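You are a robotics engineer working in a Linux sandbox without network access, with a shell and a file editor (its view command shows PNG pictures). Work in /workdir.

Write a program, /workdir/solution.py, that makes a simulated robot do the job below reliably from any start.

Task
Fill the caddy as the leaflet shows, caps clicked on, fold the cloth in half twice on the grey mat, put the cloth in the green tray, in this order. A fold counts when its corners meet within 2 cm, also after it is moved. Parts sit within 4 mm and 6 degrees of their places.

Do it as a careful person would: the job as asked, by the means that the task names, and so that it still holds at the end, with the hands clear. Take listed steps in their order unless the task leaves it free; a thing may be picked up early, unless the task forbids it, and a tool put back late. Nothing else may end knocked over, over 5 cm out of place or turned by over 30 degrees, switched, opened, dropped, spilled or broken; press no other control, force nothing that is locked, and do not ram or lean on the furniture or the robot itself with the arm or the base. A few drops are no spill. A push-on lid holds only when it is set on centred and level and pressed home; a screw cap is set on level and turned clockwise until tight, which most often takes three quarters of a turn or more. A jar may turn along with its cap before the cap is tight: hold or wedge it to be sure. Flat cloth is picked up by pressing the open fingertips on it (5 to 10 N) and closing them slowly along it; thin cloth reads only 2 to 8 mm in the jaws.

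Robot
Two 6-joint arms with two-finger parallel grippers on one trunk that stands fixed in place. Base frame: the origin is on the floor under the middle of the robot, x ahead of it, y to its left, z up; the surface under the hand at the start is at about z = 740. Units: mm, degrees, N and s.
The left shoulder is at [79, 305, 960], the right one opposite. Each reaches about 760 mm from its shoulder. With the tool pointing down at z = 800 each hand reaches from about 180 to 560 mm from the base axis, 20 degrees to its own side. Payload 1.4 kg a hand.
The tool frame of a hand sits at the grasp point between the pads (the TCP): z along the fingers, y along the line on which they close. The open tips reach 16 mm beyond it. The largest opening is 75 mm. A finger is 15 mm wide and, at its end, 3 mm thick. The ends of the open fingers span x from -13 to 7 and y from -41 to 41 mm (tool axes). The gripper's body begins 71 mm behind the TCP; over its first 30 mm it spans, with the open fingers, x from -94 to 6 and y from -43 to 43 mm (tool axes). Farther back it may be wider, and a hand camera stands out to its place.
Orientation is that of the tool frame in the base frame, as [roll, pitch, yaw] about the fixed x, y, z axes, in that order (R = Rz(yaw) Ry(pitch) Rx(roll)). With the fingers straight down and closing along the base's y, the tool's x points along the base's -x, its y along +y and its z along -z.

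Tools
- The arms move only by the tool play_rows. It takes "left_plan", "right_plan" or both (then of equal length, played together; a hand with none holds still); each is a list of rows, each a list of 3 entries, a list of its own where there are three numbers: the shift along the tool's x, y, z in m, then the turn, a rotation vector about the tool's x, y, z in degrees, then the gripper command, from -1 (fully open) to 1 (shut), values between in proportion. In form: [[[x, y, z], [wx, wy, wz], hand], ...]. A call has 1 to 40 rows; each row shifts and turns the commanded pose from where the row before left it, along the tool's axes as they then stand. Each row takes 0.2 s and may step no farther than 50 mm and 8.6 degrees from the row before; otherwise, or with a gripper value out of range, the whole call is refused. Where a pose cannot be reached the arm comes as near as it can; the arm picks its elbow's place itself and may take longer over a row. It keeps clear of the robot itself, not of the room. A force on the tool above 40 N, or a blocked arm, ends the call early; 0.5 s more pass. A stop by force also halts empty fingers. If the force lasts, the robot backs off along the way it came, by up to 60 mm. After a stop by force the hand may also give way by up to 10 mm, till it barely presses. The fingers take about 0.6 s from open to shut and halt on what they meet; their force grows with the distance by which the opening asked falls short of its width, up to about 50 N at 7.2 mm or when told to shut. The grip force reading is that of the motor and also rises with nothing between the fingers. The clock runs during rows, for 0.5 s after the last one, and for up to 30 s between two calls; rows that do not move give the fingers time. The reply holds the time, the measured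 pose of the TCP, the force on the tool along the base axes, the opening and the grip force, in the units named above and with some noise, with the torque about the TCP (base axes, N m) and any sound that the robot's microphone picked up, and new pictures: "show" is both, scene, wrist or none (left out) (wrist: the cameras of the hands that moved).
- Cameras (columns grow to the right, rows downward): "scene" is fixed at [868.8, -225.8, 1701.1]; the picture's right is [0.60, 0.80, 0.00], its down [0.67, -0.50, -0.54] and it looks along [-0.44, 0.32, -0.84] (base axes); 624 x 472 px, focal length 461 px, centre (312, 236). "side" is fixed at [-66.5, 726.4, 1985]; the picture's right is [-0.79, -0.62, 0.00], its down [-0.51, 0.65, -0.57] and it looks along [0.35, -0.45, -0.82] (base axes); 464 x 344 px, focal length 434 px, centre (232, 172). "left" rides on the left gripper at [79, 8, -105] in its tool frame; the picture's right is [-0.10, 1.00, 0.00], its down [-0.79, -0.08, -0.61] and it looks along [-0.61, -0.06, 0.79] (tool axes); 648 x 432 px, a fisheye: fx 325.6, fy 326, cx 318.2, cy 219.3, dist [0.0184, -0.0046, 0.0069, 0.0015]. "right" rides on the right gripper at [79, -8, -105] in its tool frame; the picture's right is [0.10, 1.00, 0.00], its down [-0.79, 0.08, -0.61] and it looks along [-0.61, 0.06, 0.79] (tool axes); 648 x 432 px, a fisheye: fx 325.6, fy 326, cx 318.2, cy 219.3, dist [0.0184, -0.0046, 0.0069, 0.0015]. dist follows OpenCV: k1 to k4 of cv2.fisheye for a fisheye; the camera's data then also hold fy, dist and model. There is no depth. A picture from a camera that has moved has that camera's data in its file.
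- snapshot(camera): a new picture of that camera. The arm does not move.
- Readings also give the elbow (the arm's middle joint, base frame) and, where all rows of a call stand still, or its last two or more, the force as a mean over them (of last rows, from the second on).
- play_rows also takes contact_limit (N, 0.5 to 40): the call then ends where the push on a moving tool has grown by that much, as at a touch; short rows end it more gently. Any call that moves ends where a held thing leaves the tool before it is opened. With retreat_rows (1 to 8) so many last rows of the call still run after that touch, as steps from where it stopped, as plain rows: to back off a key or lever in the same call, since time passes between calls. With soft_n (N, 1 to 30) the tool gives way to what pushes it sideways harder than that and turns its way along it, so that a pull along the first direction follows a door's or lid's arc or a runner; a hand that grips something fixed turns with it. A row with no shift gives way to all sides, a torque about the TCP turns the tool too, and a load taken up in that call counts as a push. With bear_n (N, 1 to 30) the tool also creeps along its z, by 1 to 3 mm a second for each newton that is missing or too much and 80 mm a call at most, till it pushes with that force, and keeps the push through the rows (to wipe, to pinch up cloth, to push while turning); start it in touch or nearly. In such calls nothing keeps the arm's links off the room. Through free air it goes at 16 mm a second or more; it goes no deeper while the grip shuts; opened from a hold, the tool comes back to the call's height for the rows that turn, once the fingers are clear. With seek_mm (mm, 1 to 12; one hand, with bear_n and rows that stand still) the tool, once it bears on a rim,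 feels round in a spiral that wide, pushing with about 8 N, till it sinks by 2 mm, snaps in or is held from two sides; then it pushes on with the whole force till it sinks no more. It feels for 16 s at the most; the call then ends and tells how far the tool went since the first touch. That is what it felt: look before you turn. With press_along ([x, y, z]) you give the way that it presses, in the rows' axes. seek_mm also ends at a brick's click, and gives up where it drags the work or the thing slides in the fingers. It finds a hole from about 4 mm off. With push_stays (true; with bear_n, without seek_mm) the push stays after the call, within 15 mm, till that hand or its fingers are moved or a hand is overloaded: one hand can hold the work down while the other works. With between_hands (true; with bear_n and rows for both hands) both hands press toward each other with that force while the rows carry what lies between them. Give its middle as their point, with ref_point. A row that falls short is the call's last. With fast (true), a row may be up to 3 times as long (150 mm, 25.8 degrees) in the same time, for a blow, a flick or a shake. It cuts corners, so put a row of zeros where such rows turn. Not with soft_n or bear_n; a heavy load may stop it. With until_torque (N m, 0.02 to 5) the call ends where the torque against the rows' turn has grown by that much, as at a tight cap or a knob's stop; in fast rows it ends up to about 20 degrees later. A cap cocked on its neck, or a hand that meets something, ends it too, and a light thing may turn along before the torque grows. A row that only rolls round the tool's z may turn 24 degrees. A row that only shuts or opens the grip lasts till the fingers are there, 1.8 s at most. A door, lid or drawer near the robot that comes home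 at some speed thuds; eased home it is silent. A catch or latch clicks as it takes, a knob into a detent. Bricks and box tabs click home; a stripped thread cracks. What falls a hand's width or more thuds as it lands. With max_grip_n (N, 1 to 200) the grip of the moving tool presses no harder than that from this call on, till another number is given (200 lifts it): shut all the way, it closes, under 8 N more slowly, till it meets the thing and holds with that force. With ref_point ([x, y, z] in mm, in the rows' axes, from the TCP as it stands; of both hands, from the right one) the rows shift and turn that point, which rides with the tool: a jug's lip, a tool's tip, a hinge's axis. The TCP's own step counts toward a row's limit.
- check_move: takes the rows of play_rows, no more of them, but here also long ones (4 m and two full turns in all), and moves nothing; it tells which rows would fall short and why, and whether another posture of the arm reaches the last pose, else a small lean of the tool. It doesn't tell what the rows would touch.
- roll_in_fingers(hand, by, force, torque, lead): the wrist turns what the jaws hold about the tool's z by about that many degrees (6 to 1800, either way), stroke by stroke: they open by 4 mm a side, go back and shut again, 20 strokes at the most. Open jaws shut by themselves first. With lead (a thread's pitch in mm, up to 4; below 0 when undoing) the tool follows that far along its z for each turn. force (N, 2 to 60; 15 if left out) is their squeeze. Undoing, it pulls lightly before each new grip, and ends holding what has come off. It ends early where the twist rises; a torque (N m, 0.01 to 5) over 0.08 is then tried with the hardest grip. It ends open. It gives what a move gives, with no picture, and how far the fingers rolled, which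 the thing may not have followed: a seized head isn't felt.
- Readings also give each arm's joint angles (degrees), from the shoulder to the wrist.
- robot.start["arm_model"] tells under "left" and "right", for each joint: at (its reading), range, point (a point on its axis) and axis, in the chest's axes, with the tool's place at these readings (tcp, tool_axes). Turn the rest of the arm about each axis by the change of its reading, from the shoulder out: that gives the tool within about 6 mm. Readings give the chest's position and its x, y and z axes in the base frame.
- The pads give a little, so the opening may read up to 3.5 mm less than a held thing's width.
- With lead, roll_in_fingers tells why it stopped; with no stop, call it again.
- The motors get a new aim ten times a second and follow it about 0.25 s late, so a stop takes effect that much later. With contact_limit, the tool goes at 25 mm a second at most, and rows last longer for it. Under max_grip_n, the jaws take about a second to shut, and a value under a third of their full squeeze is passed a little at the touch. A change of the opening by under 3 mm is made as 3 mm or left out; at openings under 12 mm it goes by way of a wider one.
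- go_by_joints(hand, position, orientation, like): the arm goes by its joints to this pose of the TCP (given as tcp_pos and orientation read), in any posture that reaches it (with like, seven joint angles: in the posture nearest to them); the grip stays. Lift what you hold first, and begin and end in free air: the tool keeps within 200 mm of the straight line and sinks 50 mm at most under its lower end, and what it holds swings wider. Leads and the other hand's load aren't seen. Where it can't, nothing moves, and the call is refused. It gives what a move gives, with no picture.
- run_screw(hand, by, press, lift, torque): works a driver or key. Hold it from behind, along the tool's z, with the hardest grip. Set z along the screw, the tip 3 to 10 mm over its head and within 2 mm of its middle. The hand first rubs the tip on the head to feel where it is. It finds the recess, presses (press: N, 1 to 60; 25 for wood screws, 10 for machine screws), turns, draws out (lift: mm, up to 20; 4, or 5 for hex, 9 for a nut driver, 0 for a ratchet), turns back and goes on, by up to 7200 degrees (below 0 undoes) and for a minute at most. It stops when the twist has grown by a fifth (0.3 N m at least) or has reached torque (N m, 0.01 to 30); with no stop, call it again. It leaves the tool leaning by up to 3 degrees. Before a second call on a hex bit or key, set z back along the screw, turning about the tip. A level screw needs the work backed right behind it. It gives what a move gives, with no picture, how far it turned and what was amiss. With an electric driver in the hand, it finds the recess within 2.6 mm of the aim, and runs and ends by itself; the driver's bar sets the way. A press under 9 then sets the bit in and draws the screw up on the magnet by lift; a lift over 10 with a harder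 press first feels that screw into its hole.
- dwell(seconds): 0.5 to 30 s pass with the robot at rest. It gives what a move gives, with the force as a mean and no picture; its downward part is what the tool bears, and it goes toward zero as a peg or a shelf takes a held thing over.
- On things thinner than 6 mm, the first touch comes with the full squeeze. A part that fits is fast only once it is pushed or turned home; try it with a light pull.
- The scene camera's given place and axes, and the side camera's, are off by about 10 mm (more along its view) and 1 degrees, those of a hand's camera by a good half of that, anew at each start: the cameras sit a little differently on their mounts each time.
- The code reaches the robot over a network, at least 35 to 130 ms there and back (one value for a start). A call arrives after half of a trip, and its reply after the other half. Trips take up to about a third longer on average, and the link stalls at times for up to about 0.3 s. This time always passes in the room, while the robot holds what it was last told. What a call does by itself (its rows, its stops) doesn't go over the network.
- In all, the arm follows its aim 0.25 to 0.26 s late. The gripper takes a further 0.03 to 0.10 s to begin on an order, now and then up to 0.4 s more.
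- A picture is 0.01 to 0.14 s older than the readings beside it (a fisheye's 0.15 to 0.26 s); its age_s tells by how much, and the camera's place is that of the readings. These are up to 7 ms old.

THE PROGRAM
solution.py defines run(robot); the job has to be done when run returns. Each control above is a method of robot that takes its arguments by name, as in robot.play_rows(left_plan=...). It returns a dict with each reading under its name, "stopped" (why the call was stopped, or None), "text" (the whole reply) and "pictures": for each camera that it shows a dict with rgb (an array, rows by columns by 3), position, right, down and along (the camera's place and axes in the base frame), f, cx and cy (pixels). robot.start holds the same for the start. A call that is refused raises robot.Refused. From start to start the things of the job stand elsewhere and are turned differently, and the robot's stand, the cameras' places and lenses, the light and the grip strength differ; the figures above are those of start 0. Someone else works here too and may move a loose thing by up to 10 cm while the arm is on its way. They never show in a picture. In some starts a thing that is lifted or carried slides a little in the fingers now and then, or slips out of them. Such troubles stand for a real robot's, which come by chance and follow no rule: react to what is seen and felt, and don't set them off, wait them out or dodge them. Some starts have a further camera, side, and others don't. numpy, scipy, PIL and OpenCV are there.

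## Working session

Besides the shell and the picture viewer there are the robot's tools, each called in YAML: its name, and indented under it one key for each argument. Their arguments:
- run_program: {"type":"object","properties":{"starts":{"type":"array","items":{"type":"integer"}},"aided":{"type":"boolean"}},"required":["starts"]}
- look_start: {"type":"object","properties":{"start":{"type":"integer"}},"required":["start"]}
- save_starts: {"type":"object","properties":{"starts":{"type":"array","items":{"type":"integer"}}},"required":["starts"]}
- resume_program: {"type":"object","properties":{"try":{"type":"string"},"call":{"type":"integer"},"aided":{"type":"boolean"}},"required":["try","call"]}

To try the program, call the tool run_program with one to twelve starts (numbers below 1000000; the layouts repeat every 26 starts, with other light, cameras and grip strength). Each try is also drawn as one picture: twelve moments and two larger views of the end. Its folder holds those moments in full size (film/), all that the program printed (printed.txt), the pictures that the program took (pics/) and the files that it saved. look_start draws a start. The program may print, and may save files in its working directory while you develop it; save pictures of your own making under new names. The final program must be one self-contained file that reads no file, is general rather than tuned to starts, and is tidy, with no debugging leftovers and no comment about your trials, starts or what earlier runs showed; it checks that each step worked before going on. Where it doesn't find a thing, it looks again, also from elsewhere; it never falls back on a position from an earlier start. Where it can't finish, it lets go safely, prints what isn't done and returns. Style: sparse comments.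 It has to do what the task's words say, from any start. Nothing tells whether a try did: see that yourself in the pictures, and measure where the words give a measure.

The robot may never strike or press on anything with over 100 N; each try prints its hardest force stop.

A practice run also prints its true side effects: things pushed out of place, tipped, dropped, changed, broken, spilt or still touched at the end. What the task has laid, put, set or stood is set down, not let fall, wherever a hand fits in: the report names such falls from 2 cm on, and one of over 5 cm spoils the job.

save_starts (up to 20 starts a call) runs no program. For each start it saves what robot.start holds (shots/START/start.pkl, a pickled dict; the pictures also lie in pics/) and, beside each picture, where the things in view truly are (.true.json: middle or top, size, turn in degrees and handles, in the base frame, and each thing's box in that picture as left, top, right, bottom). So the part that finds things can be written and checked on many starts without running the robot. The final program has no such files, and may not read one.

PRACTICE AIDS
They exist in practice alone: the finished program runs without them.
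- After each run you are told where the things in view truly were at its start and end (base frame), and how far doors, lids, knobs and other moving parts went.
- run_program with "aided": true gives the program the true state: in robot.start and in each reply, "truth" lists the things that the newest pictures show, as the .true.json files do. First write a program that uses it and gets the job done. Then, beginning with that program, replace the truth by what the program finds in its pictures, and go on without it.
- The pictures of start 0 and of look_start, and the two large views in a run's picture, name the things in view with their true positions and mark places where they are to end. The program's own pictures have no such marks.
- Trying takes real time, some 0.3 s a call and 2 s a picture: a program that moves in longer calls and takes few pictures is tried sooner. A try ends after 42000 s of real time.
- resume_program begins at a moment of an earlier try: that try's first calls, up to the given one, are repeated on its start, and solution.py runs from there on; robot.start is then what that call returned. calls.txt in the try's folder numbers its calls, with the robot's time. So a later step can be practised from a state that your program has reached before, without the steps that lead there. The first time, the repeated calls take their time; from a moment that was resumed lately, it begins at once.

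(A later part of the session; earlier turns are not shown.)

run_program:
  starts: [1020,1046,1072,1098,1008,1034,1060,1086,1004,1030]
  aided: true

```text
start 1020: the program ran to its end; ended at 498 s after 219 calls; force stops 0; side effects: none; picture: runs/187_start1020/film.png
truly, at the start (base frame, mm): marker caddy middle [545.0, 317.0, 763.0], turned 88.0 degrees; black marker middle [323.0, 397.0, 755.0], turned -90.0 degrees; blue marker middle [323.0, 485.0, 755.0], turned -90.0 degrees; red marker middle [323.0, 355.0, 755.0], turned -90.0 degrees; green marker middle [323.0, 441.0, 755.0], turned -90.0 degrees; board eraser middle [494.0, 482.0, 755.0], turned 7.0 degrees; board spray bottle middle [415.0, 212.0, 798.0], turned 90.0 degrees; black marker cap middle [208.0, 421.0, 750.0], turned -66.0 degrees; blue marker cap middle [341.0, 232.0, 750.0], turned -174.0 degrees; red marker cap middle [415.0, 297.0, 750.0], turned -3.0 degrees; green marker cap middle [333.0, 305.0, 750.0], turned -129.0 degrees; cloth middle [410.0, 6.0, 744.0], its own corners [[239.0, 139.0, 743.0], [276.0, -165.0, 743.0], [581.0, -122.0, 743.0], [546.0, 165.0, 743.0]], 99% lying open; grey mat top [434.0, -5.0, 742.0], turned -90.0 degrees; tray top [505.0, -336.0, 744.0], turned -95.0 degrees
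truly, at the end (base frame, mm): marker caddy middle [545.0, 317.0, 763.0], turned 88.0 degrees; black marker middle [323.0, 397.0, 755.0], turned -90.0 degrees; blue marker middle [323.0, 485.0, 755.0], turned -90.0 degrees; red marker middle [323.0, 355.0, 755.0], turned -90.0 degrees; green marker middle [323.0, 441.0, 755.0], turned -90.0 degrees; board eraser middle [494.0, 482.0, 755.0], turned 7.0 degrees; board spray bottle middle [566.0, 379.0, 804.0], turned 60.0 degrees; black marker cap middle [208.0, 421.0, 750.0], turned -66.0 degrees; blue marker cap middle [341.0, 232.0, 750.0], turned -174.0 degrees; red marker cap middle [415.0, 297.0, 750.0], turned -3.0 degrees; green marker cap middle [333.0, 305.0, 750.0], turned -129.0 degrees; cloth middle [511.0, -350.0, 749.0], its own corners [[576.0, -428.0, 751.0], [573.0, -427.0, 749.0], [573.0, -427.0, 745.0], [579.0, -427.0, 752.0]], 26% lying open; grey mat top [434.0, -5.0, 742.0], turned -90.0 degrees; tray top [505.0, -336.0, 744.0], turned -95.0 degrees
calls 219 real 721

start 1046: the program ran to its end; ended at 604 s after 283 calls; force stops 0; side effects: none; picture: runs/187_start1046/film.png
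truly, at the start (base frame, mm): marker caddy middle [545.0, 317.0, 763.0], turned 88.0 degrees; black marker middle [323.0, 397.0, 755.0], turned -90.0 degrees; blue marker middle [323.0, 485.0, 755.0], turned -90.0 degrees; red marker middle [323.0, 355.0, 755.0], turned -90.0 degrees; green marker middle [323.0, 441.0, 755.0], turned -90.0 degrees; board eraser middle [494.0, 482.0, 755.0], turned 7.0 degrees; board spray bottle middle [415.0, 212.0, 798.0], turned 90.0 degrees; black marker cap middle [208.0, 421.0, 750.0], turned -66.0 degrees; blue marker cap middle [341.0, 232.0, 750.0], turned -174.0 degrees; red marker cap middle [415.0, 297.0, 750.0], turned -3.0 degrees; green marker cap middle [333.0, 305.0, 750.0], turned -129.0 degrees; cloth middle [410.0, 6.0, 744.0], its own corners [[239.0, 139.0, 743.0], [276.0, -165.0, 743.0], [581.0, -122.0, 743.0], [546.0, 165.0, 743.0]], 99% lying open; grey mat top [434.0, -5.0, 742.0], turned -90.0 degrees; tray top [505.0, -336.0, 744.0], turned -95.0 degrees
truly, at the end (base frame, mm): marker caddy middle [545.0, 317.0, 763.0], turned 88.0 degrees; black marker middle [323.0, 397.0, 755.0], turned -90.0 degrees; blue marker middle [323.0, 485.0, 755.0], turned -90.0 degrees; red marker middle [323.0, 355.0, 755.0], turned -90.0 degrees; green marker middle [323.0, 441.0, 755.0], turned -90.0 degrees; board eraser middle [494.0, 482.0, 755.0], turned 7.0 degrees; board spray bottle middle [566.0, 379.0, 804.0], turned 63.0 degrees; black marker cap middle [208.0, 421.0, 750.0], turned -66.0 degrees; blue marker cap middle [341.0, 232.0, 750.0], turned -174.0 degrees; red marker cap middle [415.0, 297.0, 750.0], turned -3.0 degrees; green marker cap middle [333.0, 305.0, 750.0], turned -129.0 degrees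; cloth middle [501.0, -350.0, 750.0], its own corners [[576.0, -428.0, 760.0], [565.0, -414.0, 746.0], [563.0, -424.0, 745.0], [579.0, -418.0, 752.0]], 27% lying open; grey mat top [434.0, -5.0, 742.0], turned -90.0 degrees; tray top [506.0, -336.0, 744.0], turned -95.0 degrees
calls 283 real 813

start 1072: the program ran to its end; ended at 583 s after 264 calls; force stops 0; side effects: none; picture: runs/187_start1072/film.png
truly, at the start (base frame, mm): marker caddy middle [545.0, 317.0, 763.0], turned 88.0 degrees; black marker middle [323.0, 397.0, 755.0], turned -90.0 degrees; blue marker middle [323.0, 485.0, 755.0], turned -90.0 degrees; red marker middle [323.0, 355.0, 755.0], turned -90.0 degrees; green marker middle [323.0, 441.0, 755.0], turned -90.0 degrees; board eraser middle [494.0, 482.0, 755.0], turned 7.0 degrees; board spray bottle middle [415.0, 212.0, 798.0], turned 90.0 degrees; black marker cap middle [208.0, 421.0, 750.0], turned -66.0 degrees; blue marker cap middle [341.0, 232.0, 750.0], turned -174.0 degrees; red marker cap middle [415.0, 297.0, 750.0], turned -3.0 degrees; green marker cap middle [333.0, 305.0, 750.0], turned -129.0 degrees; cloth middle [410.0, 6.0, 744.0], its own corners [[239.0, 139.0, 743.0], [276.0, -165.0, 743.0], [581.0, -122.0, 743.0], [546.0, 165.0, 743.0]], 99% lying open; grey mat top [434.0, -5.0, 742.0], turned -90.0 degrees; tray top [505.0, -336.0, 744.0], turned -95.0 degrees; green tray middle [505.0, -336.0, 755.0], turned -95.0 degrees
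truly, at the end (base frame, mm): marker caddy middle [545.0, 317.0, 763.0], turned 88.0 degrees; black marker middle [323.0, 397.0, 755.0], turned -90.0 degrees; blue marker middle [323.0, 485.0, 755.0], turned -90.0 degrees; red marker middle [323.0, 355.0, 755.0], turned -90.0 degrees; green marker middle [323.0, 441.0, 755.0], turned -90.0 degrees; board eraser middle [494.0, 482.0, 755.0], turned 7.0 degrees; board spray bottle middle [568.0, 378.0, 804.0], turned 73.0 degrees; black marker cap middle [208.0, 421.0, 750.0], turned -66.0 degrees; blue marker cap middle [341.0, 232.0, 750.0], turned -174.0 degrees; red marker cap middle [415.0, 297.0, 750.0], turned -3.0 degrees; green marker cap middle [333.0, 305.0, 750.0], turned -129.0 degrees; cloth middle [513.0, -345.0, 750.0], its own corners [[581.0, -429.0, 762.0], [567.0, -420.0, 750.0], [572.0, -421.0, 745.0], [576.0, -415.0, 764.0]], 26% lying open; grey mat top [434.0, -5.0, 742.0], turned -90.0 degrees; tray top [505.0, -336.0, 744.0], turned -95.0 degrees
calls 264 real 771

start 1098: the program ran to its end; ended at 687 s after 318 calls; force stops 0; side effects: none; picture: runs/187_start1098/film.png
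truly, at the start (base frame, mm): marker caddy middle [545.0, 317.0, 763.0], turned 88.0 degrees; black marker middle [323.0, 397.0, 755.0], turned -90.0 degrees; blue marker middle [323.0, 485.0, 755.0], turned -90.0 degrees; red marker middle [323.0, 355.0, 755.0], turned -90.0 degrees; green marker middle [323.0, 441.0, 755.0], turned -90.0 degrees; board eraser middle [494.0, 482.0, 755.0], turned 7.0 degrees; board spray bottle middle [415.0, 212.0, 798.0], turned 90.0 degrees; black marker cap middle [208.0, 421.0, 750.0], turned -66.0 degrees; blue marker cap middle [341.0, 232.0, 750.0], turned -174.0 degrees; red marker cap middle [415.0, 297.0, 750.0], turned -3.0 degrees; green marker cap middle [333.0, 305.0, 750.0], turned -129.0 degrees; cloth middle [410.0, 6.0, 744.0], its own corners [[239.0, 139.0, 743.0], [276.0, -165.0, 743.0], [581.0, -122.0, 743.0], [546.0, 165.0, 743.0]], 99% lying open; grey mat top [434.0, -5.0, 742.0], turned -90.0 degrees; tray top [505.0, -336.0, 744.0], turned -95.0 degrees
truly, at the end (base frame, mm): marker caddy middle [545.0, 317.0, 763.0], turned 88.0 degrees; black marker middle [323.0, 397.0, 755.0], turned -90.0 degrees; blue marker middle [323.0, 485.0, 755.0], turned -90.0 degrees; red marker middle [323.0, 355.0, 755.0], turned -90.0 degrees; green marker middle [323.0, 441.0, 755.0], turned -90.0 degrees; board eraser middle [494.0, 482.0, 755.0], turned 7.0 degrees; board spray bottle middle [565.0, 379.0, 804.0], turned 57.0 degrees; black marker cap middle [208.0, 421.0, 750.0], turned -66.0 degrees; blue marker cap middle [341.0, 232.0, 750.0], turned -174.0 degrees; red marker cap middle [415.0, 297.0, 750.0], turned -3.0 degrees; green marker cap middle [333.0, 305.0, 750.0], turned -129.0 degrees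; cloth middle [509.0, -346.0, 749.0], its own corners [[578.0, -424.0, 751.0], [572.0, -419.0, 748.0], [573.0, -421.0, 745.0], [578.0, -423.0, 753.0]], 26% lying open; grey mat top [434.0, -5.0, 742.0], turned -90.0 degrees; tray top [506.0, -336.0, 744.0], turned -95.0 degrees
calls 318 real 904

start 1008: the program ran to its end; ended at 441 s after 212 calls; force stops 0; side effects: none; picture: runs/187_start1008/film.png
truly, at the start (base frame, mm): marker caddy middle [478.0, 255.0, 763.0], turned -85.0 degrees; black marker middle [323.0, 347.0, 755.0], turned -90.0 degrees; blue marker middle [323.0, 435.0, 755.0], turned -90.0 degrees; red marker middle [323.0, 305.0, 755.0], turned -90.0 degrees; green marker middle [323.0, 391.0, 755.0], turned -90.0 degrees; board eraser middle [468.0, 405.0, 755.0], turned 8.0 degrees; board spray bottle middle [364.0, 215.0, 798.0], turned -176.0 degrees; black marker cap middle [289.0, 151.0, 750.0], turned 169.0 degrees; blue marker cap middle [383.0, 150.0, 750.0], turned 16.0 degrees; red marker cap middle [564.0, 329.0, 750.0], turned -90.0 degrees; green marker cap middle [579.0, 263.0, 750.0], turned -129.0 degrees; cloth middle [396.0, -65.0, 744.0], its own corners [[214.0, 51.0, 741.0], [278.0, -247.0, 743.0], [578.0, -176.0, 743.0], [517.0, 106.0, 743.0]], 99% lying open; grey mat top [434.0, -55.0, 742.0], turned -90.0 degrees; tray top [592.0, -380.0, 744.0], turned -102.0 degrees
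truly, at the end (base frame, mm): marker caddy middle [478.0, 255.0, 763.0], turned -85.0 degrees; black marker middle [323.0, 347.0, 755.0], turned -90.0 degrees; blue marker middle [323.0, 435.0, 755.0], turned -90.0 degrees; red marker middle [323.0, 305.0, 755.0], turned -90.0 degrees; green marker middle [323.0, 391.0, 755.0], turned -90.0 degrees; board eraser middle [468.0, 405.0, 755.0], turned 8.0 degrees; board spray bottle middle [463.0, 194.0, 804.0], turned -166.0 degrees; black marker cap middle [289.0, 151.0, 750.0], turned 169.0 degrees; blue marker cap middle [383.0, 150.0, 750.0], turned 16.0 degrees; red marker cap middle [564.0, 329.0, 750.0], turned -90.0 degrees; green marker cap middle [579.0, 263.0, 750.0], turned -129.0 degrees; cloth middle [600.0, -395.0, 748.0], its own corners [[653.0, -477.0, 760.0], [655.0, -476.0, 758.0], [657.0, -474.0, 748.0], [657.0, -473.0, 760.0]], 26% lying open; grey mat top [434.0, -55.0, 742.0], turned -90.0 degrees; tray top [592.0, -380.0, 744.0], turned -102.0 degrees
calls 212 real 680

start 1034: the program ran to its end; ended at 831 s after 402 calls; force stops 0; side effects: none; picture: runs/187_start1034/film.png
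truly, at the start (base frame, mm): marker caddy middle [478.0, 255.0, 763.0], turned -85.0 degrees; black marker middle [323.0, 347.0, 755.0], turned -90.0 degrees; blue marker middle [323.0, 435.0, 755.0], turned -90.0 degrees; red marker middle [323.0, 305.0, 755.0], turned -90.0 degrees; green marker middle [323.0, 391.0, 755.0], turned -90.0 degrees; board eraser middle [468.0, 405.0, 755.0], turned 8.0 degrees; board spray bottle middle [364.0, 215.0, 798.0], turned -176.0 degrees; black marker cap middle [289.0, 151.0, 750.0], turned 169.0 degrees; blue marker cap middle [383.0, 150.0, 750.0], turned 16.0 degrees; red marker cap middle [564.0, 329.0, 750.0], turned -90.0 degrees; green marker cap middle [579.0, 263.0, 750.0], turned -129.0 degrees; cloth middle [396.0, -65.0, 744.0], its own corners [[214.0, 51.0, 741.0], [278.0, -247.0, 743.0], [578.0, -176.0, 743.0], [517.0, 106.0, 743.0]], 99% lying open; grey mat top [434.0, -55.0, 742.0], turned -90.0 degrees; tray top [592.0, -380.0, 744.0], turned -102.0 degrees
truly, at the end (base frame, mm): marker caddy middle [478.0, 256.0, 763.0], turned -85.0 degrees; black marker middle [323.0, 347.0, 755.0], turned -90.0 degrees; blue marker middle [323.0, 435.0, 755.0], turned -90.0 degrees; red marker middle [323.0, 305.0, 755.0], turned -90.0 degrees; green marker middle [323.0, 391.0, 755.0], turned -90.0 degrees; board eraser middle [468.0, 405.0, 755.0], turned 8.0 degrees; board spray bottle middle [467.0, -267.0, 759.0], turned -58.0 degrees; black marker cap middle [289.0, 151.0, 750.0], turned 169.0 degrees; blue marker cap middle [383.0, 150.0, 750.0], turned 16.0 degrees; red marker cap middle [564.0, 329.0, 750.0], turned -90.0 degrees; green marker cap middle [579.0, 263.0, 750.0], turned -129.0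 degrees; cloth middle [556.0, -382.0, 758.0], its own corners [[667.0, -475.0, 749.0], [507.0, -248.0, 780.0], [497.0, -242.0, 782.0], [675.0, -461.0, 753.0]], 38% lying open; grey mat top [434.0, -55.0, 742.0], turned -90.0 degrees; tray top [592.0, -380.0, 744.0], turned -102.0 degrees
calls 402 real 1229

start 1060: the program ran to its end; ended at 550 s after 271 calls; force stops 0; side effects: none; picture: runs/187_start1060/film.png
truly, at the start (base frame, mm): marker caddy middle [478.0, 255.0, 763.0], turned -85.0 degrees; black marker middle [323.0, 347.0, 755.0], turned -90.0 degrees; blue marker middle [323.0, 435.0, 755.0], turned -90.0 degrees; red marker middle [323.0, 305.0, 755.0], turned -90.0 degrees; green marker middle [323.0, 391.0, 755.0], turned -90.0 degrees; board eraser middle [468.0, 405.0, 755.0], turned 8.0 degrees; board spray bottle middle [364.0, 215.0, 798.0], turned -176.0 degrees; black marker cap middle [289.0, 151.0, 750.0], turned 169.0 degrees; blue marker cap middle [383.0, 150.0, 750.0], turned 16.0 degrees; red marker cap middle [564.0, 329.0, 750.0], turned -90.0 degrees; green marker cap middle [579.0, 263.0, 750.0], turned -129.0 degrees; cloth middle [396.0, -65.0, 744.0], its own corners [[214.0, 51.0, 741.0], [278.0, -247.0, 743.0], [578.0, -176.0, 743.0], [517.0, 106.0, 743.0]], 99% lying open; grey mat top [434.0, -55.0, 742.0], turned -90.0 degrees; tray top [592.0, -380.0, 744.0], turned -102.0 degrees
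truly, at the end (base frame, mm): marker caddy middle [478.0, 255.0, 763.0], turned -85.0 degrees; black marker middle [323.0, 347.0, 755.0], turned -90.0 degrees; blue marker middle [323.0, 435.0, 755.0], turned -90.0 degrees; red marker middle [323.0, 305.0, 755.0], turned -90.0 degrees; green marker middle [323.0, 391.0, 755.0], turned -90.0 degrees; board eraser middle [468.0, 405.0, 755.0], turned 8.0 degrees; board spray bottle middle [464.0, 194.0, 804.0], turned 167.0 degrees; black marker cap middle [289.0, 151.0, 750.0], turned 169.0 degrees; blue marker cap middle [383.0, 150.0, 750.0], turned 16.0 degrees; red marker cap middle [564.0, 329.0, 750.0], turned -90.0 degrees; green marker cap middle [579.0, 263.0, 750.0], turned -129.0 degrees; cloth middle [599.0, -393.0, 750.0], its own corners [[660.0, -481.0, 763.0], [656.0, -470.0, 751.0], [650.0, -470.0, 745.0], [657.0, -467.0, 765.0]], 26% lying open; grey mat top [434.0, -55.0, 742.0], turned -90.0 degrees; tray top [592.0, -380.0, 744.0], turned -102.0 degrees
calls 271 real 777

start 1086: the program ran to its end; ended at 588 s after 287 calls; force stops 0; side effects: none; picture: runs/187_start1086/film.png
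truly, at the start (base frame, mm): marker caddy middle [478.0, 255.0, 763.0], turned -85.0 degrees; black marker middle [323.0, 347.0, 755.0], turned -90.0 degrees; blue marker middle [323.0, 435.0, 755.0], turned -90.0 degrees; red marker middle [323.0, 305.0, 755.0], turned -90.0 degrees; green marker middle [323.0, 391.0, 755.0], turned -90.0 degrees; board eraser middle [468.0, 405.0, 755.0], turned 8.0 degrees; board spray bottle middle [364.0, 215.0, 798.0], turned -176.0 degrees; black marker cap middle [289.0, 151.0, 750.0], turned 169.0 degrees; blue marker cap middle [383.0, 150.0, 750.0], turned 16.0 degrees; red marker cap middle [564.0, 329.0, 750.0], turned -90.0 degrees; green marker cap middle [579.0, 263.0, 750.0], turned -129.0 degrees; cloth middle [396.0, -65.0, 744.0], its own corners [[214.0, 51.0, 741.0], [278.0, -247.0, 743.0], [578.0, -176.0, 743.0], [517.0, 106.0, 743.0]], 99% lying open; grey mat top [434.0, -55.0, 742.0], turned -90.0 degrees; tray top [592.0, -380.0, 744.0], turned -102.0 degrees
truly, at the end (base frame, mm): marker caddy middle [478.0, 255.0, 763.0], turned -85.0 degrees; black marker middle [323.0, 347.0, 755.0], turned -90.0 degrees; blue marker middle [323.0, 435.0, 755.0], turned -90.0 degrees; red marker middle [323.0, 305.0, 755.0], turned -90.0 degrees; green marker middle [323.0, 391.0, 755.0], turned -90.0 degrees; board eraser middle [468.0, 405.0, 755.0], turned 8.0 degrees; board spray bottle middle [466.0, 191.0, 804.0], turned -168.0 degrees; black marker cap middle [289.0, 151.0, 750.0], turned 169.0 degrees; blue marker cap middle [383.0, 150.0, 750.0], turned 16.0 degrees; red marker cap middle [564.0, 329.0, 750.0], turned -90.0 degrees; green marker cap middle [579.0, 263.0, 750.0], turned -129.0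 degrees; cloth middle [601.0, -387.0, 750.0], its own corners [[658.0, -475.0, 754.0], [654.0, -461.0, 747.0], [655.0, -468.0, 745.0], [659.0, -470.0, 754.0]], 26% lying open; grey mat top [434.0, -55.0, 742.0], turned -90.0 degrees; tray top [592.0, -380.0, 744.0], turned -102.0 degrees
calls 287 real 797

start 1004: the program ran to its end; ended at 385 s after 174 calls; force stops 0; side effects: none; picture: runs/187_start1004/film.png
truly, at the start (base frame, mm): marker caddy middle [461.0, 209.0, 763.0], turned -90.0 degrees; black marker middle [323.0, 297.0, 755.0], turned -90.0 degrees; blue marker middle [323.0, 385.0, 755.0], turned -90.0 degrees; red marker middle [323.0, 255.0, 755.0], turned -90.0 degrees; green marker middle [323.0, 341.0, 755.0], turned -90.0 degrees; board eraser middle [592.0, 278.0, 755.0], turned 123.0 degrees; board spray bottle middle [276.0, 198.0, 798.0], turned 2.0 degrees; black marker cap middle [455.0, 365.0, 750.0], turned 0.0 degrees; blue marker cap middle [239.0, 141.0, 750.0], turned 23.0 degrees; red marker cap middle [629.0, 163.0, 750.0], turned -41.0 degrees; green marker cap middle [311.0, 132.0, 750.0], turned -89.0 degrees; cloth middle [464.0, -108.0, 744.0], its own corners [[281.0, 8.0, 743.0], [346.0, -291.0, 743.0], [646.0, -219.0, 741.0], [585.0, 63.0, 743.0]], 99% lying open; grey mat top [434.0, -105.0, 742.0], turned -90.0 degrees; tray top [643.0, -401.0, 744.0], turned -77.0 degrees
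truly, at the end (base frame, mm): marker caddy middle [461.0, 209.0, 763.0], turned -90.0 degrees; black marker middle [323.0, 297.0, 755.0], turned -90.0 degrees; blue marker middle [323.0, 385.0, 755.0], turned -90.0 degrees; red marker middle [323.0, 255.0, 755.0], turned -90.0 degrees; green marker middle [323.0, 341.0, 755.0], turned -90.0 degrees; board eraser middle [592.0, 278.0, 755.0], turned 123.0 degrees; board spray bottle middle [276.0, 198.0, 798.0], turned 2.0 degrees; black marker cap middle [455.0, 365.0, 750.0], turned 0.0 degrees; blue marker cap middle [239.0, 141.0, 750.0], turned 23.0 degrees; red marker cap middle [629.0, 163.0, 750.0], turned -41.0 degrees; green marker cap middle [311.0, 132.0, 750.0], turned -89.0 degrees; cloth middle [639.0, -427.0, 749.0], its own corners [[726.0, -485.0, 758.0], [718.0, -485.0, 749.0], [717.0, -488.0, 746.0], [720.0, -487.0, 755.0]], 26% lying open; grey mat top [434.0, -105.0, 742.0], turned -90.0 degrees; tray top [629.0, -418.0, 744.0], turned -81.0 degrees
calls 174 real 610

start 1030: the program ran to its end; ended at 518 s after 257 calls; force stops 0; side effects: none; picture: runs/187_start1030/film.png
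truly, at the start (base frame, mm): marker caddy middle [461.0, 209.0, 763.0], turned -90.0 degrees; black marker middle [323.0, 297.0, 755.0], turned -90.0 degrees; blue marker middle [323.0, 385.0, 755.0], turned -90.0 degrees; red marker middle [323.0, 255.0, 755.0], turned -90.0 degrees; green marker middle [323.0, 341.0, 755.0], turned -90.0 degrees; board eraser middle [592.0, 278.0, 755.0], turned 123.0 degrees; board spray bottle middle [276.0, 198.0, 798.0], turned 2.0 degrees; black marker cap middle [455.0, 365.0, 750.0], turned 0.0 degrees; blue marker cap middle [239.0, 141.0, 750.0], turned 23.0 degrees; red marker cap middle [629.0, 163.0, 750.0], turned -41.0 degrees; green marker cap middle [311.0, 132.0, 750.0], turned -89.0 degrees; cloth middle [464.0, -108.0, 744.0], its own corners [[281.0, 8.0, 743.0], [346.0, -291.0, 743.0], [646.0, -219.0, 741.0], [585.0, 63.0, 743.0]], 99% lying open; grey mat top [434.0, -105.0, 742.0], turned -90.0 degrees; tray top [643.0, -401.0, 744.0], turned -77.0 degrees
truly, at the end (base frame, mm): marker caddy middle [461.0, 209.0, 763.0], turned -90.0 degrees; black marker middle [323.0, 297.0, 755.0], turned -90.0 degrees; blue marker middle [323.0, 385.0, 755.0], turned -90.0 degrees; red marker middle [323.0, 255.0, 755.0], turned -90.0 degrees; green marker middle [323.0, 341.0, 755.0], turned -90.0 degrees; board eraser middle [592.0, 278.0, 755.0], turned 123.0 degrees; board spray bottle middle [276.0, 198.0, 798.0], turned 2.0 degrees; black marker cap middle [455.0, 365.0, 750.0], turned 0.0 degrees; blue marker cap middle [239.0, 141.0, 750.0], turned 23.0 degrees; red marker cap middle [629.0, 163.0, 750.0], turned -41.0 degrees; green marker cap middle [311.0, 132.0, 750.0], turned -89.0 degrees;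 cloth middle [637.0, -430.0, 749.0], its own corners [[729.0, -483.0, 745.0], [714.0, -489.0, 747.0], [716.0, -490.0, 745.0], [721.0, -487.0, 750.0]], 26% lying open; grey mat top [434.0, -105.0, 742.0], turned -90.0 degrees; tray top [627.0, -418.0, 744.0], turned -82.0 degrees
calls 257 real 705
```

```bash
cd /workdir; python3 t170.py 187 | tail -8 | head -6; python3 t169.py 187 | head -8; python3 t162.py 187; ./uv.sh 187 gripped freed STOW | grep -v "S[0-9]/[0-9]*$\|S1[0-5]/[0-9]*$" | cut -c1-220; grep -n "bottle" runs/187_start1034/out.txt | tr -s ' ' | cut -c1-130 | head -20
```

```text
6 l p32 d1.4 sl5 o1.9; p30 d0.9 sl4 o1.8; p29 d1.2 sl6 o2.2; p31 d1.2 sl4 o1.6;
6 r p34 d0.9 sl5 o2.7; p32 d1.1 sl5 o1.8; p33 d1.0 sl6 o1.8; p32 d0.9 sl6 o2.4;
16 l p29 d1.6 sl0 o2.4; p30 d1.6 sl0 o1.8;
16 r p33 d0.9 sl0 o1.8; p32 d1.4 sl5 o1.8;
20 l p30 d1.3 sl3 o2.0; p31 d1.3 sl2 o1.7; p30 d1.4 sl3 o1.5; p30 d1.3 sl4 o2.0;
20 r p33 d0.7 sl2 o2.5; p33 d0.8 sl2 o1.5; p30 d0.7 sl8 o1.9; p32 d0.7 sl6 o2.6;
10
left  2 missed 0 [29.5 -0.8  0.8  0.1]
left drawn 8 missed 0 [30.  -0.2  1.1  3.6]
right  2 missed 0 [32.5 -0.4  0.8  2.6]
right drawn 8 missed 0 [32.5  0.2  1.2  5.5]
VT 187.1008 L20 l1 t21 F1  -9, -6| -6,  3 r -2,  1,  1 dc1   8,  0 up  -4, -1, 5|  2,  2, 6| -8, -1, 9 F2  -1,  0, 6|  2,  2, 6| -3,  1,11 11/ 5 E 13/ 6
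VT 187.1020 L6  l1 t15 F1 -11, -7|-11, -1 r -3,  2,  2 dc1   5,  3 up  -6,  1, 4| -4, -4, 4|-16,  1, 8 F2  -1,  3, 3| -2, -4, 3| -1,  2, 8  8/ 6 E  9/ 6
VT 187.1086 L20 l1 t25 F1 -10, -9| -9,  6 r  2, -2,  2 dc1   4,  0 up   1, -3, 3| -4,  1, 2|-13,  1, 7 F2   4, -2, 3| -4,  1, 2|  0,  1, 5  9/ 9 E 16/15
VT 187.1072 L6  l1 t15 F1 -11, -6|-11,  6 r -2,  2,  4 dc1   7, -1 up   7, -1, 2| -3,  1, 2| -5,  4, 8 F2   7, -1, 2| -3,  1, 2| -5,  4, 8 14/13 E 21/17
VT 187.1098 L6  l1 t15 F1  -8, -8|-11,  3 r  0, -1,  0 dc1   3,  1 up -13,  1, 6| -7, -4, 7|-27, -1,11 F2   1,  6, 5| -5, -5, 4| -1,  4,10 13/13 E 10/ 8
VT 187.1030 L16 r1 t6  F1  -6, -8|-11,  1 r -2,  2,  4 dc1   5,  1 up  -1, 10, 4| -2, -2, 5| -9,  4, 6 F2   4, 10, 3| -2, -2, 3| -2,  2, 5 14/14 E 16/16
VT 187.1046 L6  l1 t15 F1  -9, -8| -9,  5 r  0,  0,  0 dc1   7,  8 up   3, -3, 0| -7,  8, 3|-13,  4, 9 F2   4, -2, 1| -7,  8, 2|  0,  4, 7 15/15 E 23/18
VT 187.1004 L16 r1 t6  F1  -5,-10|-10, -1 r  0,  1, 10 dc1   1,  0 up  -1,  6, 2| -3, -6, 3|-20, -6, 9 F2   4,  8, 0| -3, -6, 2| -1,  1, 7 16/16 E 15/ 9
VT 187.1060 L20 l1 t19 F1  -7, -2| -6,  5 r  4, -5,  9 dc1   7,  6 up   3, -3, 1| -6,  8, 1|-18,  0, 9 F2  10, -1, 0| -1, 10, 1| -7,  1, 8 19/17 E 23/15
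VT 187.1034 L20 l1 t21 F1 -11, -3|-17,  4 r  1, -1, 11 dc1  10, 11 up  -1, -6, 0|-15,  6, 2|-23,  0, 8 F2  10,-13, 0|-13,  3, 1|  8, 21, 2 34/34 E 31/31
1030: thick12.3,nT F1 -6,-8|-11,1 gripped 0,0,1|-6,1,1|-4,1,18 S18/6 freed 4,4,-2|-5,-2,6|-2,-1,18 S21/10 STOW 4,14,0|-2,-1,2|1,6,5 S16/16
1034: thick12.3,nT F1 -11,-3|-17,4 gripped 11,-1,13|-13,-2,1|14,14,0 S32/32
1046: thick12.3,nT F1 -9,-8|-9,5 gripped 4,-1,13|-8,1,1|-5,1,3 S17/11 freed 11,8,15|-6,8,1|5,16,7 S23/18 STOW 11,8,15|-6,8,1|5,16,7 S23/18
1060: thick12.3,nT F1 -7,-2|-6,5 gripped 11,-1,9|1,1,0|-6,1,22 S23/17 freed 15,2,18|4,5,6|1,7,20 S23/15 STOW 15,2,18|4,5,6|1,7,20 S23/15
1072: thick12.3,nT F1 -11,-6|-11,6 gripped 8,-1,12|-10,1,4|-12,-1,31 S33/21 freed 12,2,17|-4,-4,5|-3,7,19 S21/17 STOW 12,2,17|-4,-4,5|-3,7,19 S21/17
1086: thick12.3,nT F1 -10,-9|-9,6 gripped 5,-1,10|-8,3,1|2,-1,11 S17/14 freed 7,-1,9|-6,4,2|4,2,9 S16/15 STOW 7,-1,9|-6,4,2|4,2,9 S16/15
3:bottle 0 79
4: refit bottle 0.99 moved [-1.4 0.4 0.1] err [-1.6 0.7 1. ] tilt 0
6: refit bottle 0.98 moved [ 1.5 -0.2 -0.7] err [-0.2 0.5 0.3] tilt 0
22:bottle 1 109
24: seated? [-0.3 2.4 4. ] tilt 1.4 bottle 0.80 moved [-0.3 2.4 4. ] err [-0.8 1.4 2. ] tilt 0
71: JUMP 244 board spray bottle [337. -33. 762.] [361. -92. 762.]
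72: JUMP 245 board spray bottle [361. -92. 762.] [ 363. -105. 762.]
95: JUMP 327 board spray bottle [ 365. -110. 762.] [ 358. -103. 763.]
```

```bash
cd /workdir && sed -n '24,72p' runs/187_start1034/out.txt | tr -s ' ' | grep -v "^@c\|pin " | cut -c1-100 | tr '\n' ';' | fold -w 220; ls runs/187_start1034/film | tr '\n' ' '
```

```text
 seated? [-0.3 2.4 4. ] tilt 1.4 bottle 0.80 moved [-0.3 2.4 4. ] err [-0.8 1.4 2. ] tilt 0;CLEARED; site [15. 22.] 0 left;drawn63,0 149 c3 88, 157, 1| -245, -23, 0| -304, -53, 0| 308 284 top 32 0.0 75.0 ;end left 162 c3
 88, 157, 1| -245, -23, 0| -304, -53, 0| 308 284 top 32 35.1 75.0 err 0.0,-2.9; pinch left tilt 4 z -0.1 1.2 -> 1.1 inner slid 2.5 opening 1.7;end right 172 c3 88, 157, 1| -224, -47, 5| -304, -52, 0| 284 284 top 30 1.7 3
8.0 err -1.1,0.0; pinch right tilt 5 z 0.2 1.0 -> 1.0 inner slid 1.8 opening 1.5; insets [ 20. -25.] [23. 26.] span 275;far left 182 c3 60, 179, 1| -132, -25,238| -123, 12,239| 270 306 top 240 1.7 1.3 err 2.0,1.4;far rig
ht 183 c3 60, 179, 1| -132, -25,238| -123, 12,239| 270 306 top 240 1.7 1.3 err 1.2,-1.3; at [ 62. 180.] [ 75. -128.];far left 185 c3 0, 182, 1| -184, -31,168| -183, 7,170| 269 307 top 171 1.7 1.3 err 3.3,0.5;far right 18
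6 c3 0, 182, 1| -184, -31,168| -183, 7,170| 269 307 top 171 1.7 1.3 err 1.6,-2.1; at [ 3. 183.] [ 22. -126.];far left 188 c3 0, 182, 1| -82, -24, 64| -87, 7, 67| 275 307 top 74 1.7 1.3 err 2.7,-0.2;far right 189 c3 0, 18
2, 1| -82, -24, 64| -87, 7, 67| 275 307 top 74 1.7 1.3 err 1.7,0.1; at [ 3. 182.] [ 22. -124.];laid6 194 c3 0, 182, 1| -22, -19, 11| -28, 11, 11| 276 307 top 19 1.7 1.3 ;opened 205 c3 0, 182, 1| -11, -3, 2| -17, 4, 4| 29
9 307 top 18 42.2 42.2 ;above 209 c3 0, 182, 1| -11, -3, 2| -17, 4, 4| 299 307 top 18 42.2 75.0 ; c21 [1. 1.] outmost [1. 1.] top [-15. -7.] [-15. -8.];above 213 c3 0, 182, 1| -11, -3, 2| -17, 4, 4| 299 307 top 18 75.0 7
5.0 ; c30 [ 2. -2.] outmost [ 2. -0.] top [-8. 6.] [-10. 6.];above 230 c3 0, 182, 1| -11, -3, 2| -17, 4, 4| 299 307 top 18 75.0 75.0 ; c30 [ 2. -2.] outmost [ 0. -0.] top [-10. 5.] [-10. 6.];FOLD_ONCE 232 c3 0, 182, 1| -
11, -3, 2| -17, 4, 4| 299 307 top 18 75.0 75.0 ;checkpoint 232 fold-once;end left 235 c3 0, 182, 1| -11, -3, 2| -17, 4, 4| 299 307 top 18 40.9 75.0 err 2.1,1.3; pinch left tilt 9 z -0.5 2.2 -> 1.6 inner slid -1.2 opening
 2.5;scooped 241 c3 -20, 158, 8| 2, 1, 11| -17, 4, 4| 280 285 top 19 2.5 75.0 ;raised 243 c3 -34, 143, 64| 1, -1, 11| -13, 8, 4| 270 280 top 75 2.5 75.0 ; blue 0.00 21; inset -24 25 excess 0; JUMP 244 board spray bottle 
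[337. -33. 762.] [361. -92. 762.]; JUMP 245 board spray bottle [361. -92. 762.] [ 363. -105. 762.];00_0s.png 01_31s.png 02_59s.png 03_107s.png 04_172s.png 05_213s.png 06_303s.png 07_380s.png 08_530s.png 09_694s.png 10_770s.png 11_831s.png 
```

View /workdir/runs/187_start1034/film.png

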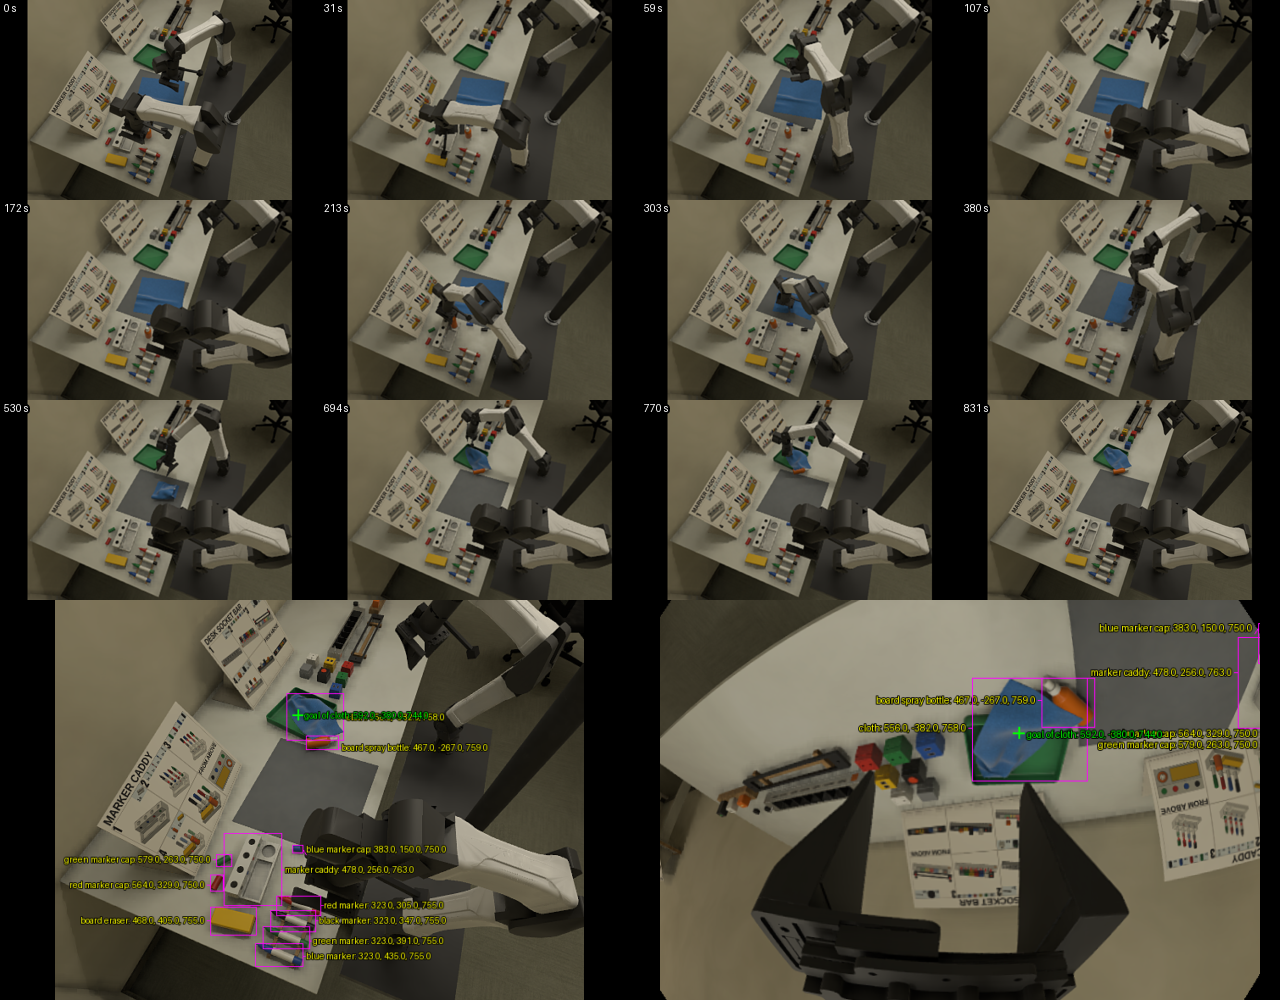

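```bash
cd /workdir && grep -n "class Rec" -A32 dev/dbg.py | cut -c1-200; sed -n '1,32p' src/c_arm.py | cut -c1-220; grep -n "def balls" -A14 src/c_arm.py | cut -c1-200; ./cv.sh 4 '187_start1034/v_2[1-4]*'
```

```text
FLEX = np.array([0., .035, .065, .13, .35, 0.])
BACKLASH = .11
STICTION = np.array([.24, .25, .2, .15, .15, .15])
STIFFNESS = np.radians([80e3, 80e3, 80e3, 10e3, 10e3, 10e3])
LINK_MASS = [0., 1.47, .98, .47, .4, .8]
OPEN = 75.


class Stuck(Exception):
    """A step that did not work."""


class Lost(Stuck):
    """A thing that is nowhere to be seen."""


class Halted(Stuck):
    """A move that ended early."""


class Short(Halted):
    """A move that the robot has cut short as out of reach."""


class Slipped(Halted):
    """A thing that has left the fingers."""


def joint_axes(frames):
    return [frame[..., k] for frame, k in zip(frames, (2, 1, 1, 1, 2, 0))]


93:    def balls(self, q, opening, load=None):
94-        """Balls that cover the arm from the elbow on, and what it holds."""
95-        origins, frames, *tool = chain(self.side, q + deviation(self.side, q, self.offsets))
96-        fore = [origins[2] + frames[2] @ [x, 0., z] for x, z in ((0, 0), (60, 55), (120, 60), (180, 60), (245, 60))]
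97-        centres = self.base.carry(np.stack(fore + [origins[4], origins[4] + 55 * frames[4][..., 2]], -2))
98-        radii = np.broadcast_to(np.array([48., 38, 36, 36, 44, 44, 42])[:, None], centres.shape[:-1] + (1,))
99-        hand = hand_balls(self.side, opening)
100-        hand = hand if load is None else np.r_[hand, load]
101-        return np.concatenate([carry_balls(self.base * Pose(*tool), hand), np.concatenate([centres, radii], -1)], -2)
102-
103-    def load(self):
104-        return carry_balls(self.hold, self.held.shape.balls) if self.held else None
105-
106-    def solids(self):
107-        """The arm as an obstacle for the other one."""
```

View /workdir/tmp/a.png

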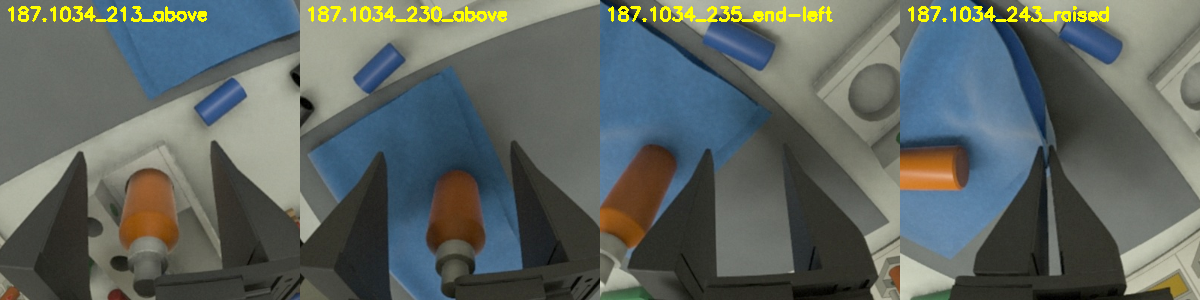

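```bash
cd /workdir; grep -n "balls(" src/*.py | cut -c1-230; grep -n "def hand_balls" -A12 src/*.py | cut -c1-220
```

```text
src/b_shapes.py:100:def hand_balls(side, opening):
src/b_shapes.py:107:def carry_balls(pose, balls):
src/c_arm.py:93:    def balls(self, q, opening, load=None):
src/c_arm.py:99:        hand = hand_balls(self.side, opening)
src/c_arm.py:101:        return np.concatenate([carry_balls(self.base * Pose(*tool), hand), np.concatenate([centres, radii], -1)], -2)
src/c_arm.py:104:        return carry_balls(self.hold, self.held.shape.balls) if self.held else None
src/c_arm.py:108:        balls, half = self.balls(self.q, self.opening)[-8:], self.opening / 2
src/g_motion.py:111:        near = gap(solids, arm.balls(ends, arm.opening, load), margin)
src/g_motion.py:118:            return (gap(solids, arm.balls(q, arm.opening, load), margin) >= need) & (arm.slack(q) >= min(0, arm.slack(ends).min()))
src/h_survey.py:23:        good = good[gap(self.obstacles(arm) + self.other(arm).solids(), arm.balls(q[good], OPEN, arm.load())) > 25]
src/h_survey.py:77:            if found[1] > best[1] and gap(decoys, carry_balls(found[0], thing.shape.balls)) > -6:
src/i_plan.py:33:    body = hand_balls('left', OPEN)
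src/i_plan.py:34:    free = gap(shape.solids, carry_balls(pose.inv(), body[body[:, 3] > 0])) > 8
src/i_plan.py:84:        low = carry_balls(self.tools, CORNERS)
src/i_plan.py:87:        balls = carry_balls(poses, shape.balls)
src/i_plan.py:97:                    balls = arm.balls(np.nan_to_num(arm.joints(tools[part].shifted(shift[part]))), width + self.spare)
src/i_plan.py:101:            room = lambda poses: gap(solids[2:], carry_balls(poses, shape.balls), 1.)
src/i_plan.py:143:        balls = carry_balls(poses, thing.shape.balls)
src/i_plan.py:144:        edge = carry_balls(self.mat.inv() * poses, thing.shape.balls)
src/j_hands.py:29:                balls = arm.balls(q[good], OPEN, arm.load())
src/j_hands.py:200:        room = gap(self.surroundings(arm, []), arm.balls(np.nan_to_num(q), arm.opening), 12.).min(0)
src/k_caddy.py:40:            balls = carry_balls(self.caddy.pose, CADDY.balls)
src/k_caddy.py:41:            if gap(solids, balls) > 6 and (carry_balls(self.mat.inv(), balls)[:, 1] - balls[:, 3]).min() > MAT_HALF - 15:
src/l_pinch.py:105:            balls = arm.balls(q[good], width)
src/l_pinch.py:171:            balls = arm.balls(q[good], OPEN)
src/b_shapes.py:100:def hand_balls(side, opening):
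src/b_shapes.py-101-    fingers = np.concatenate([finger_points(opening, sign, 9) for sign in (-1, 1)])
src/b_shapes.py-102-    body = [[x, y, -86, 17] for x in (-80, -56, -32, -8) for y in (-30, 0, 30)]
src/b_shapes.py-103-    camera = [[*(MOUNT[side][0] - [x, 0, 0]), r] for x, r in ((0, 18), (25, 10), (45, 10), (65, 10))]
src/b_shapes.py-104-    return np.r_[np.c_[fingers, np.zeros(len(fingers))], body, camera, [[-44, 0, -125, 44]]]
src/b_shapes.py-105-
src/b_shapes.py-106-
src/b_shapes.py-107-def carry_balls(pose, balls):
src/b_shapes.py-108-    centres = pose.carry(balls[:, :3])
src/b_shapes.py-109-    return np.concatenate([centres, np.broadcast_to(balls[:, 3:], centres.shape[:-1] + (1,))], -1)
```

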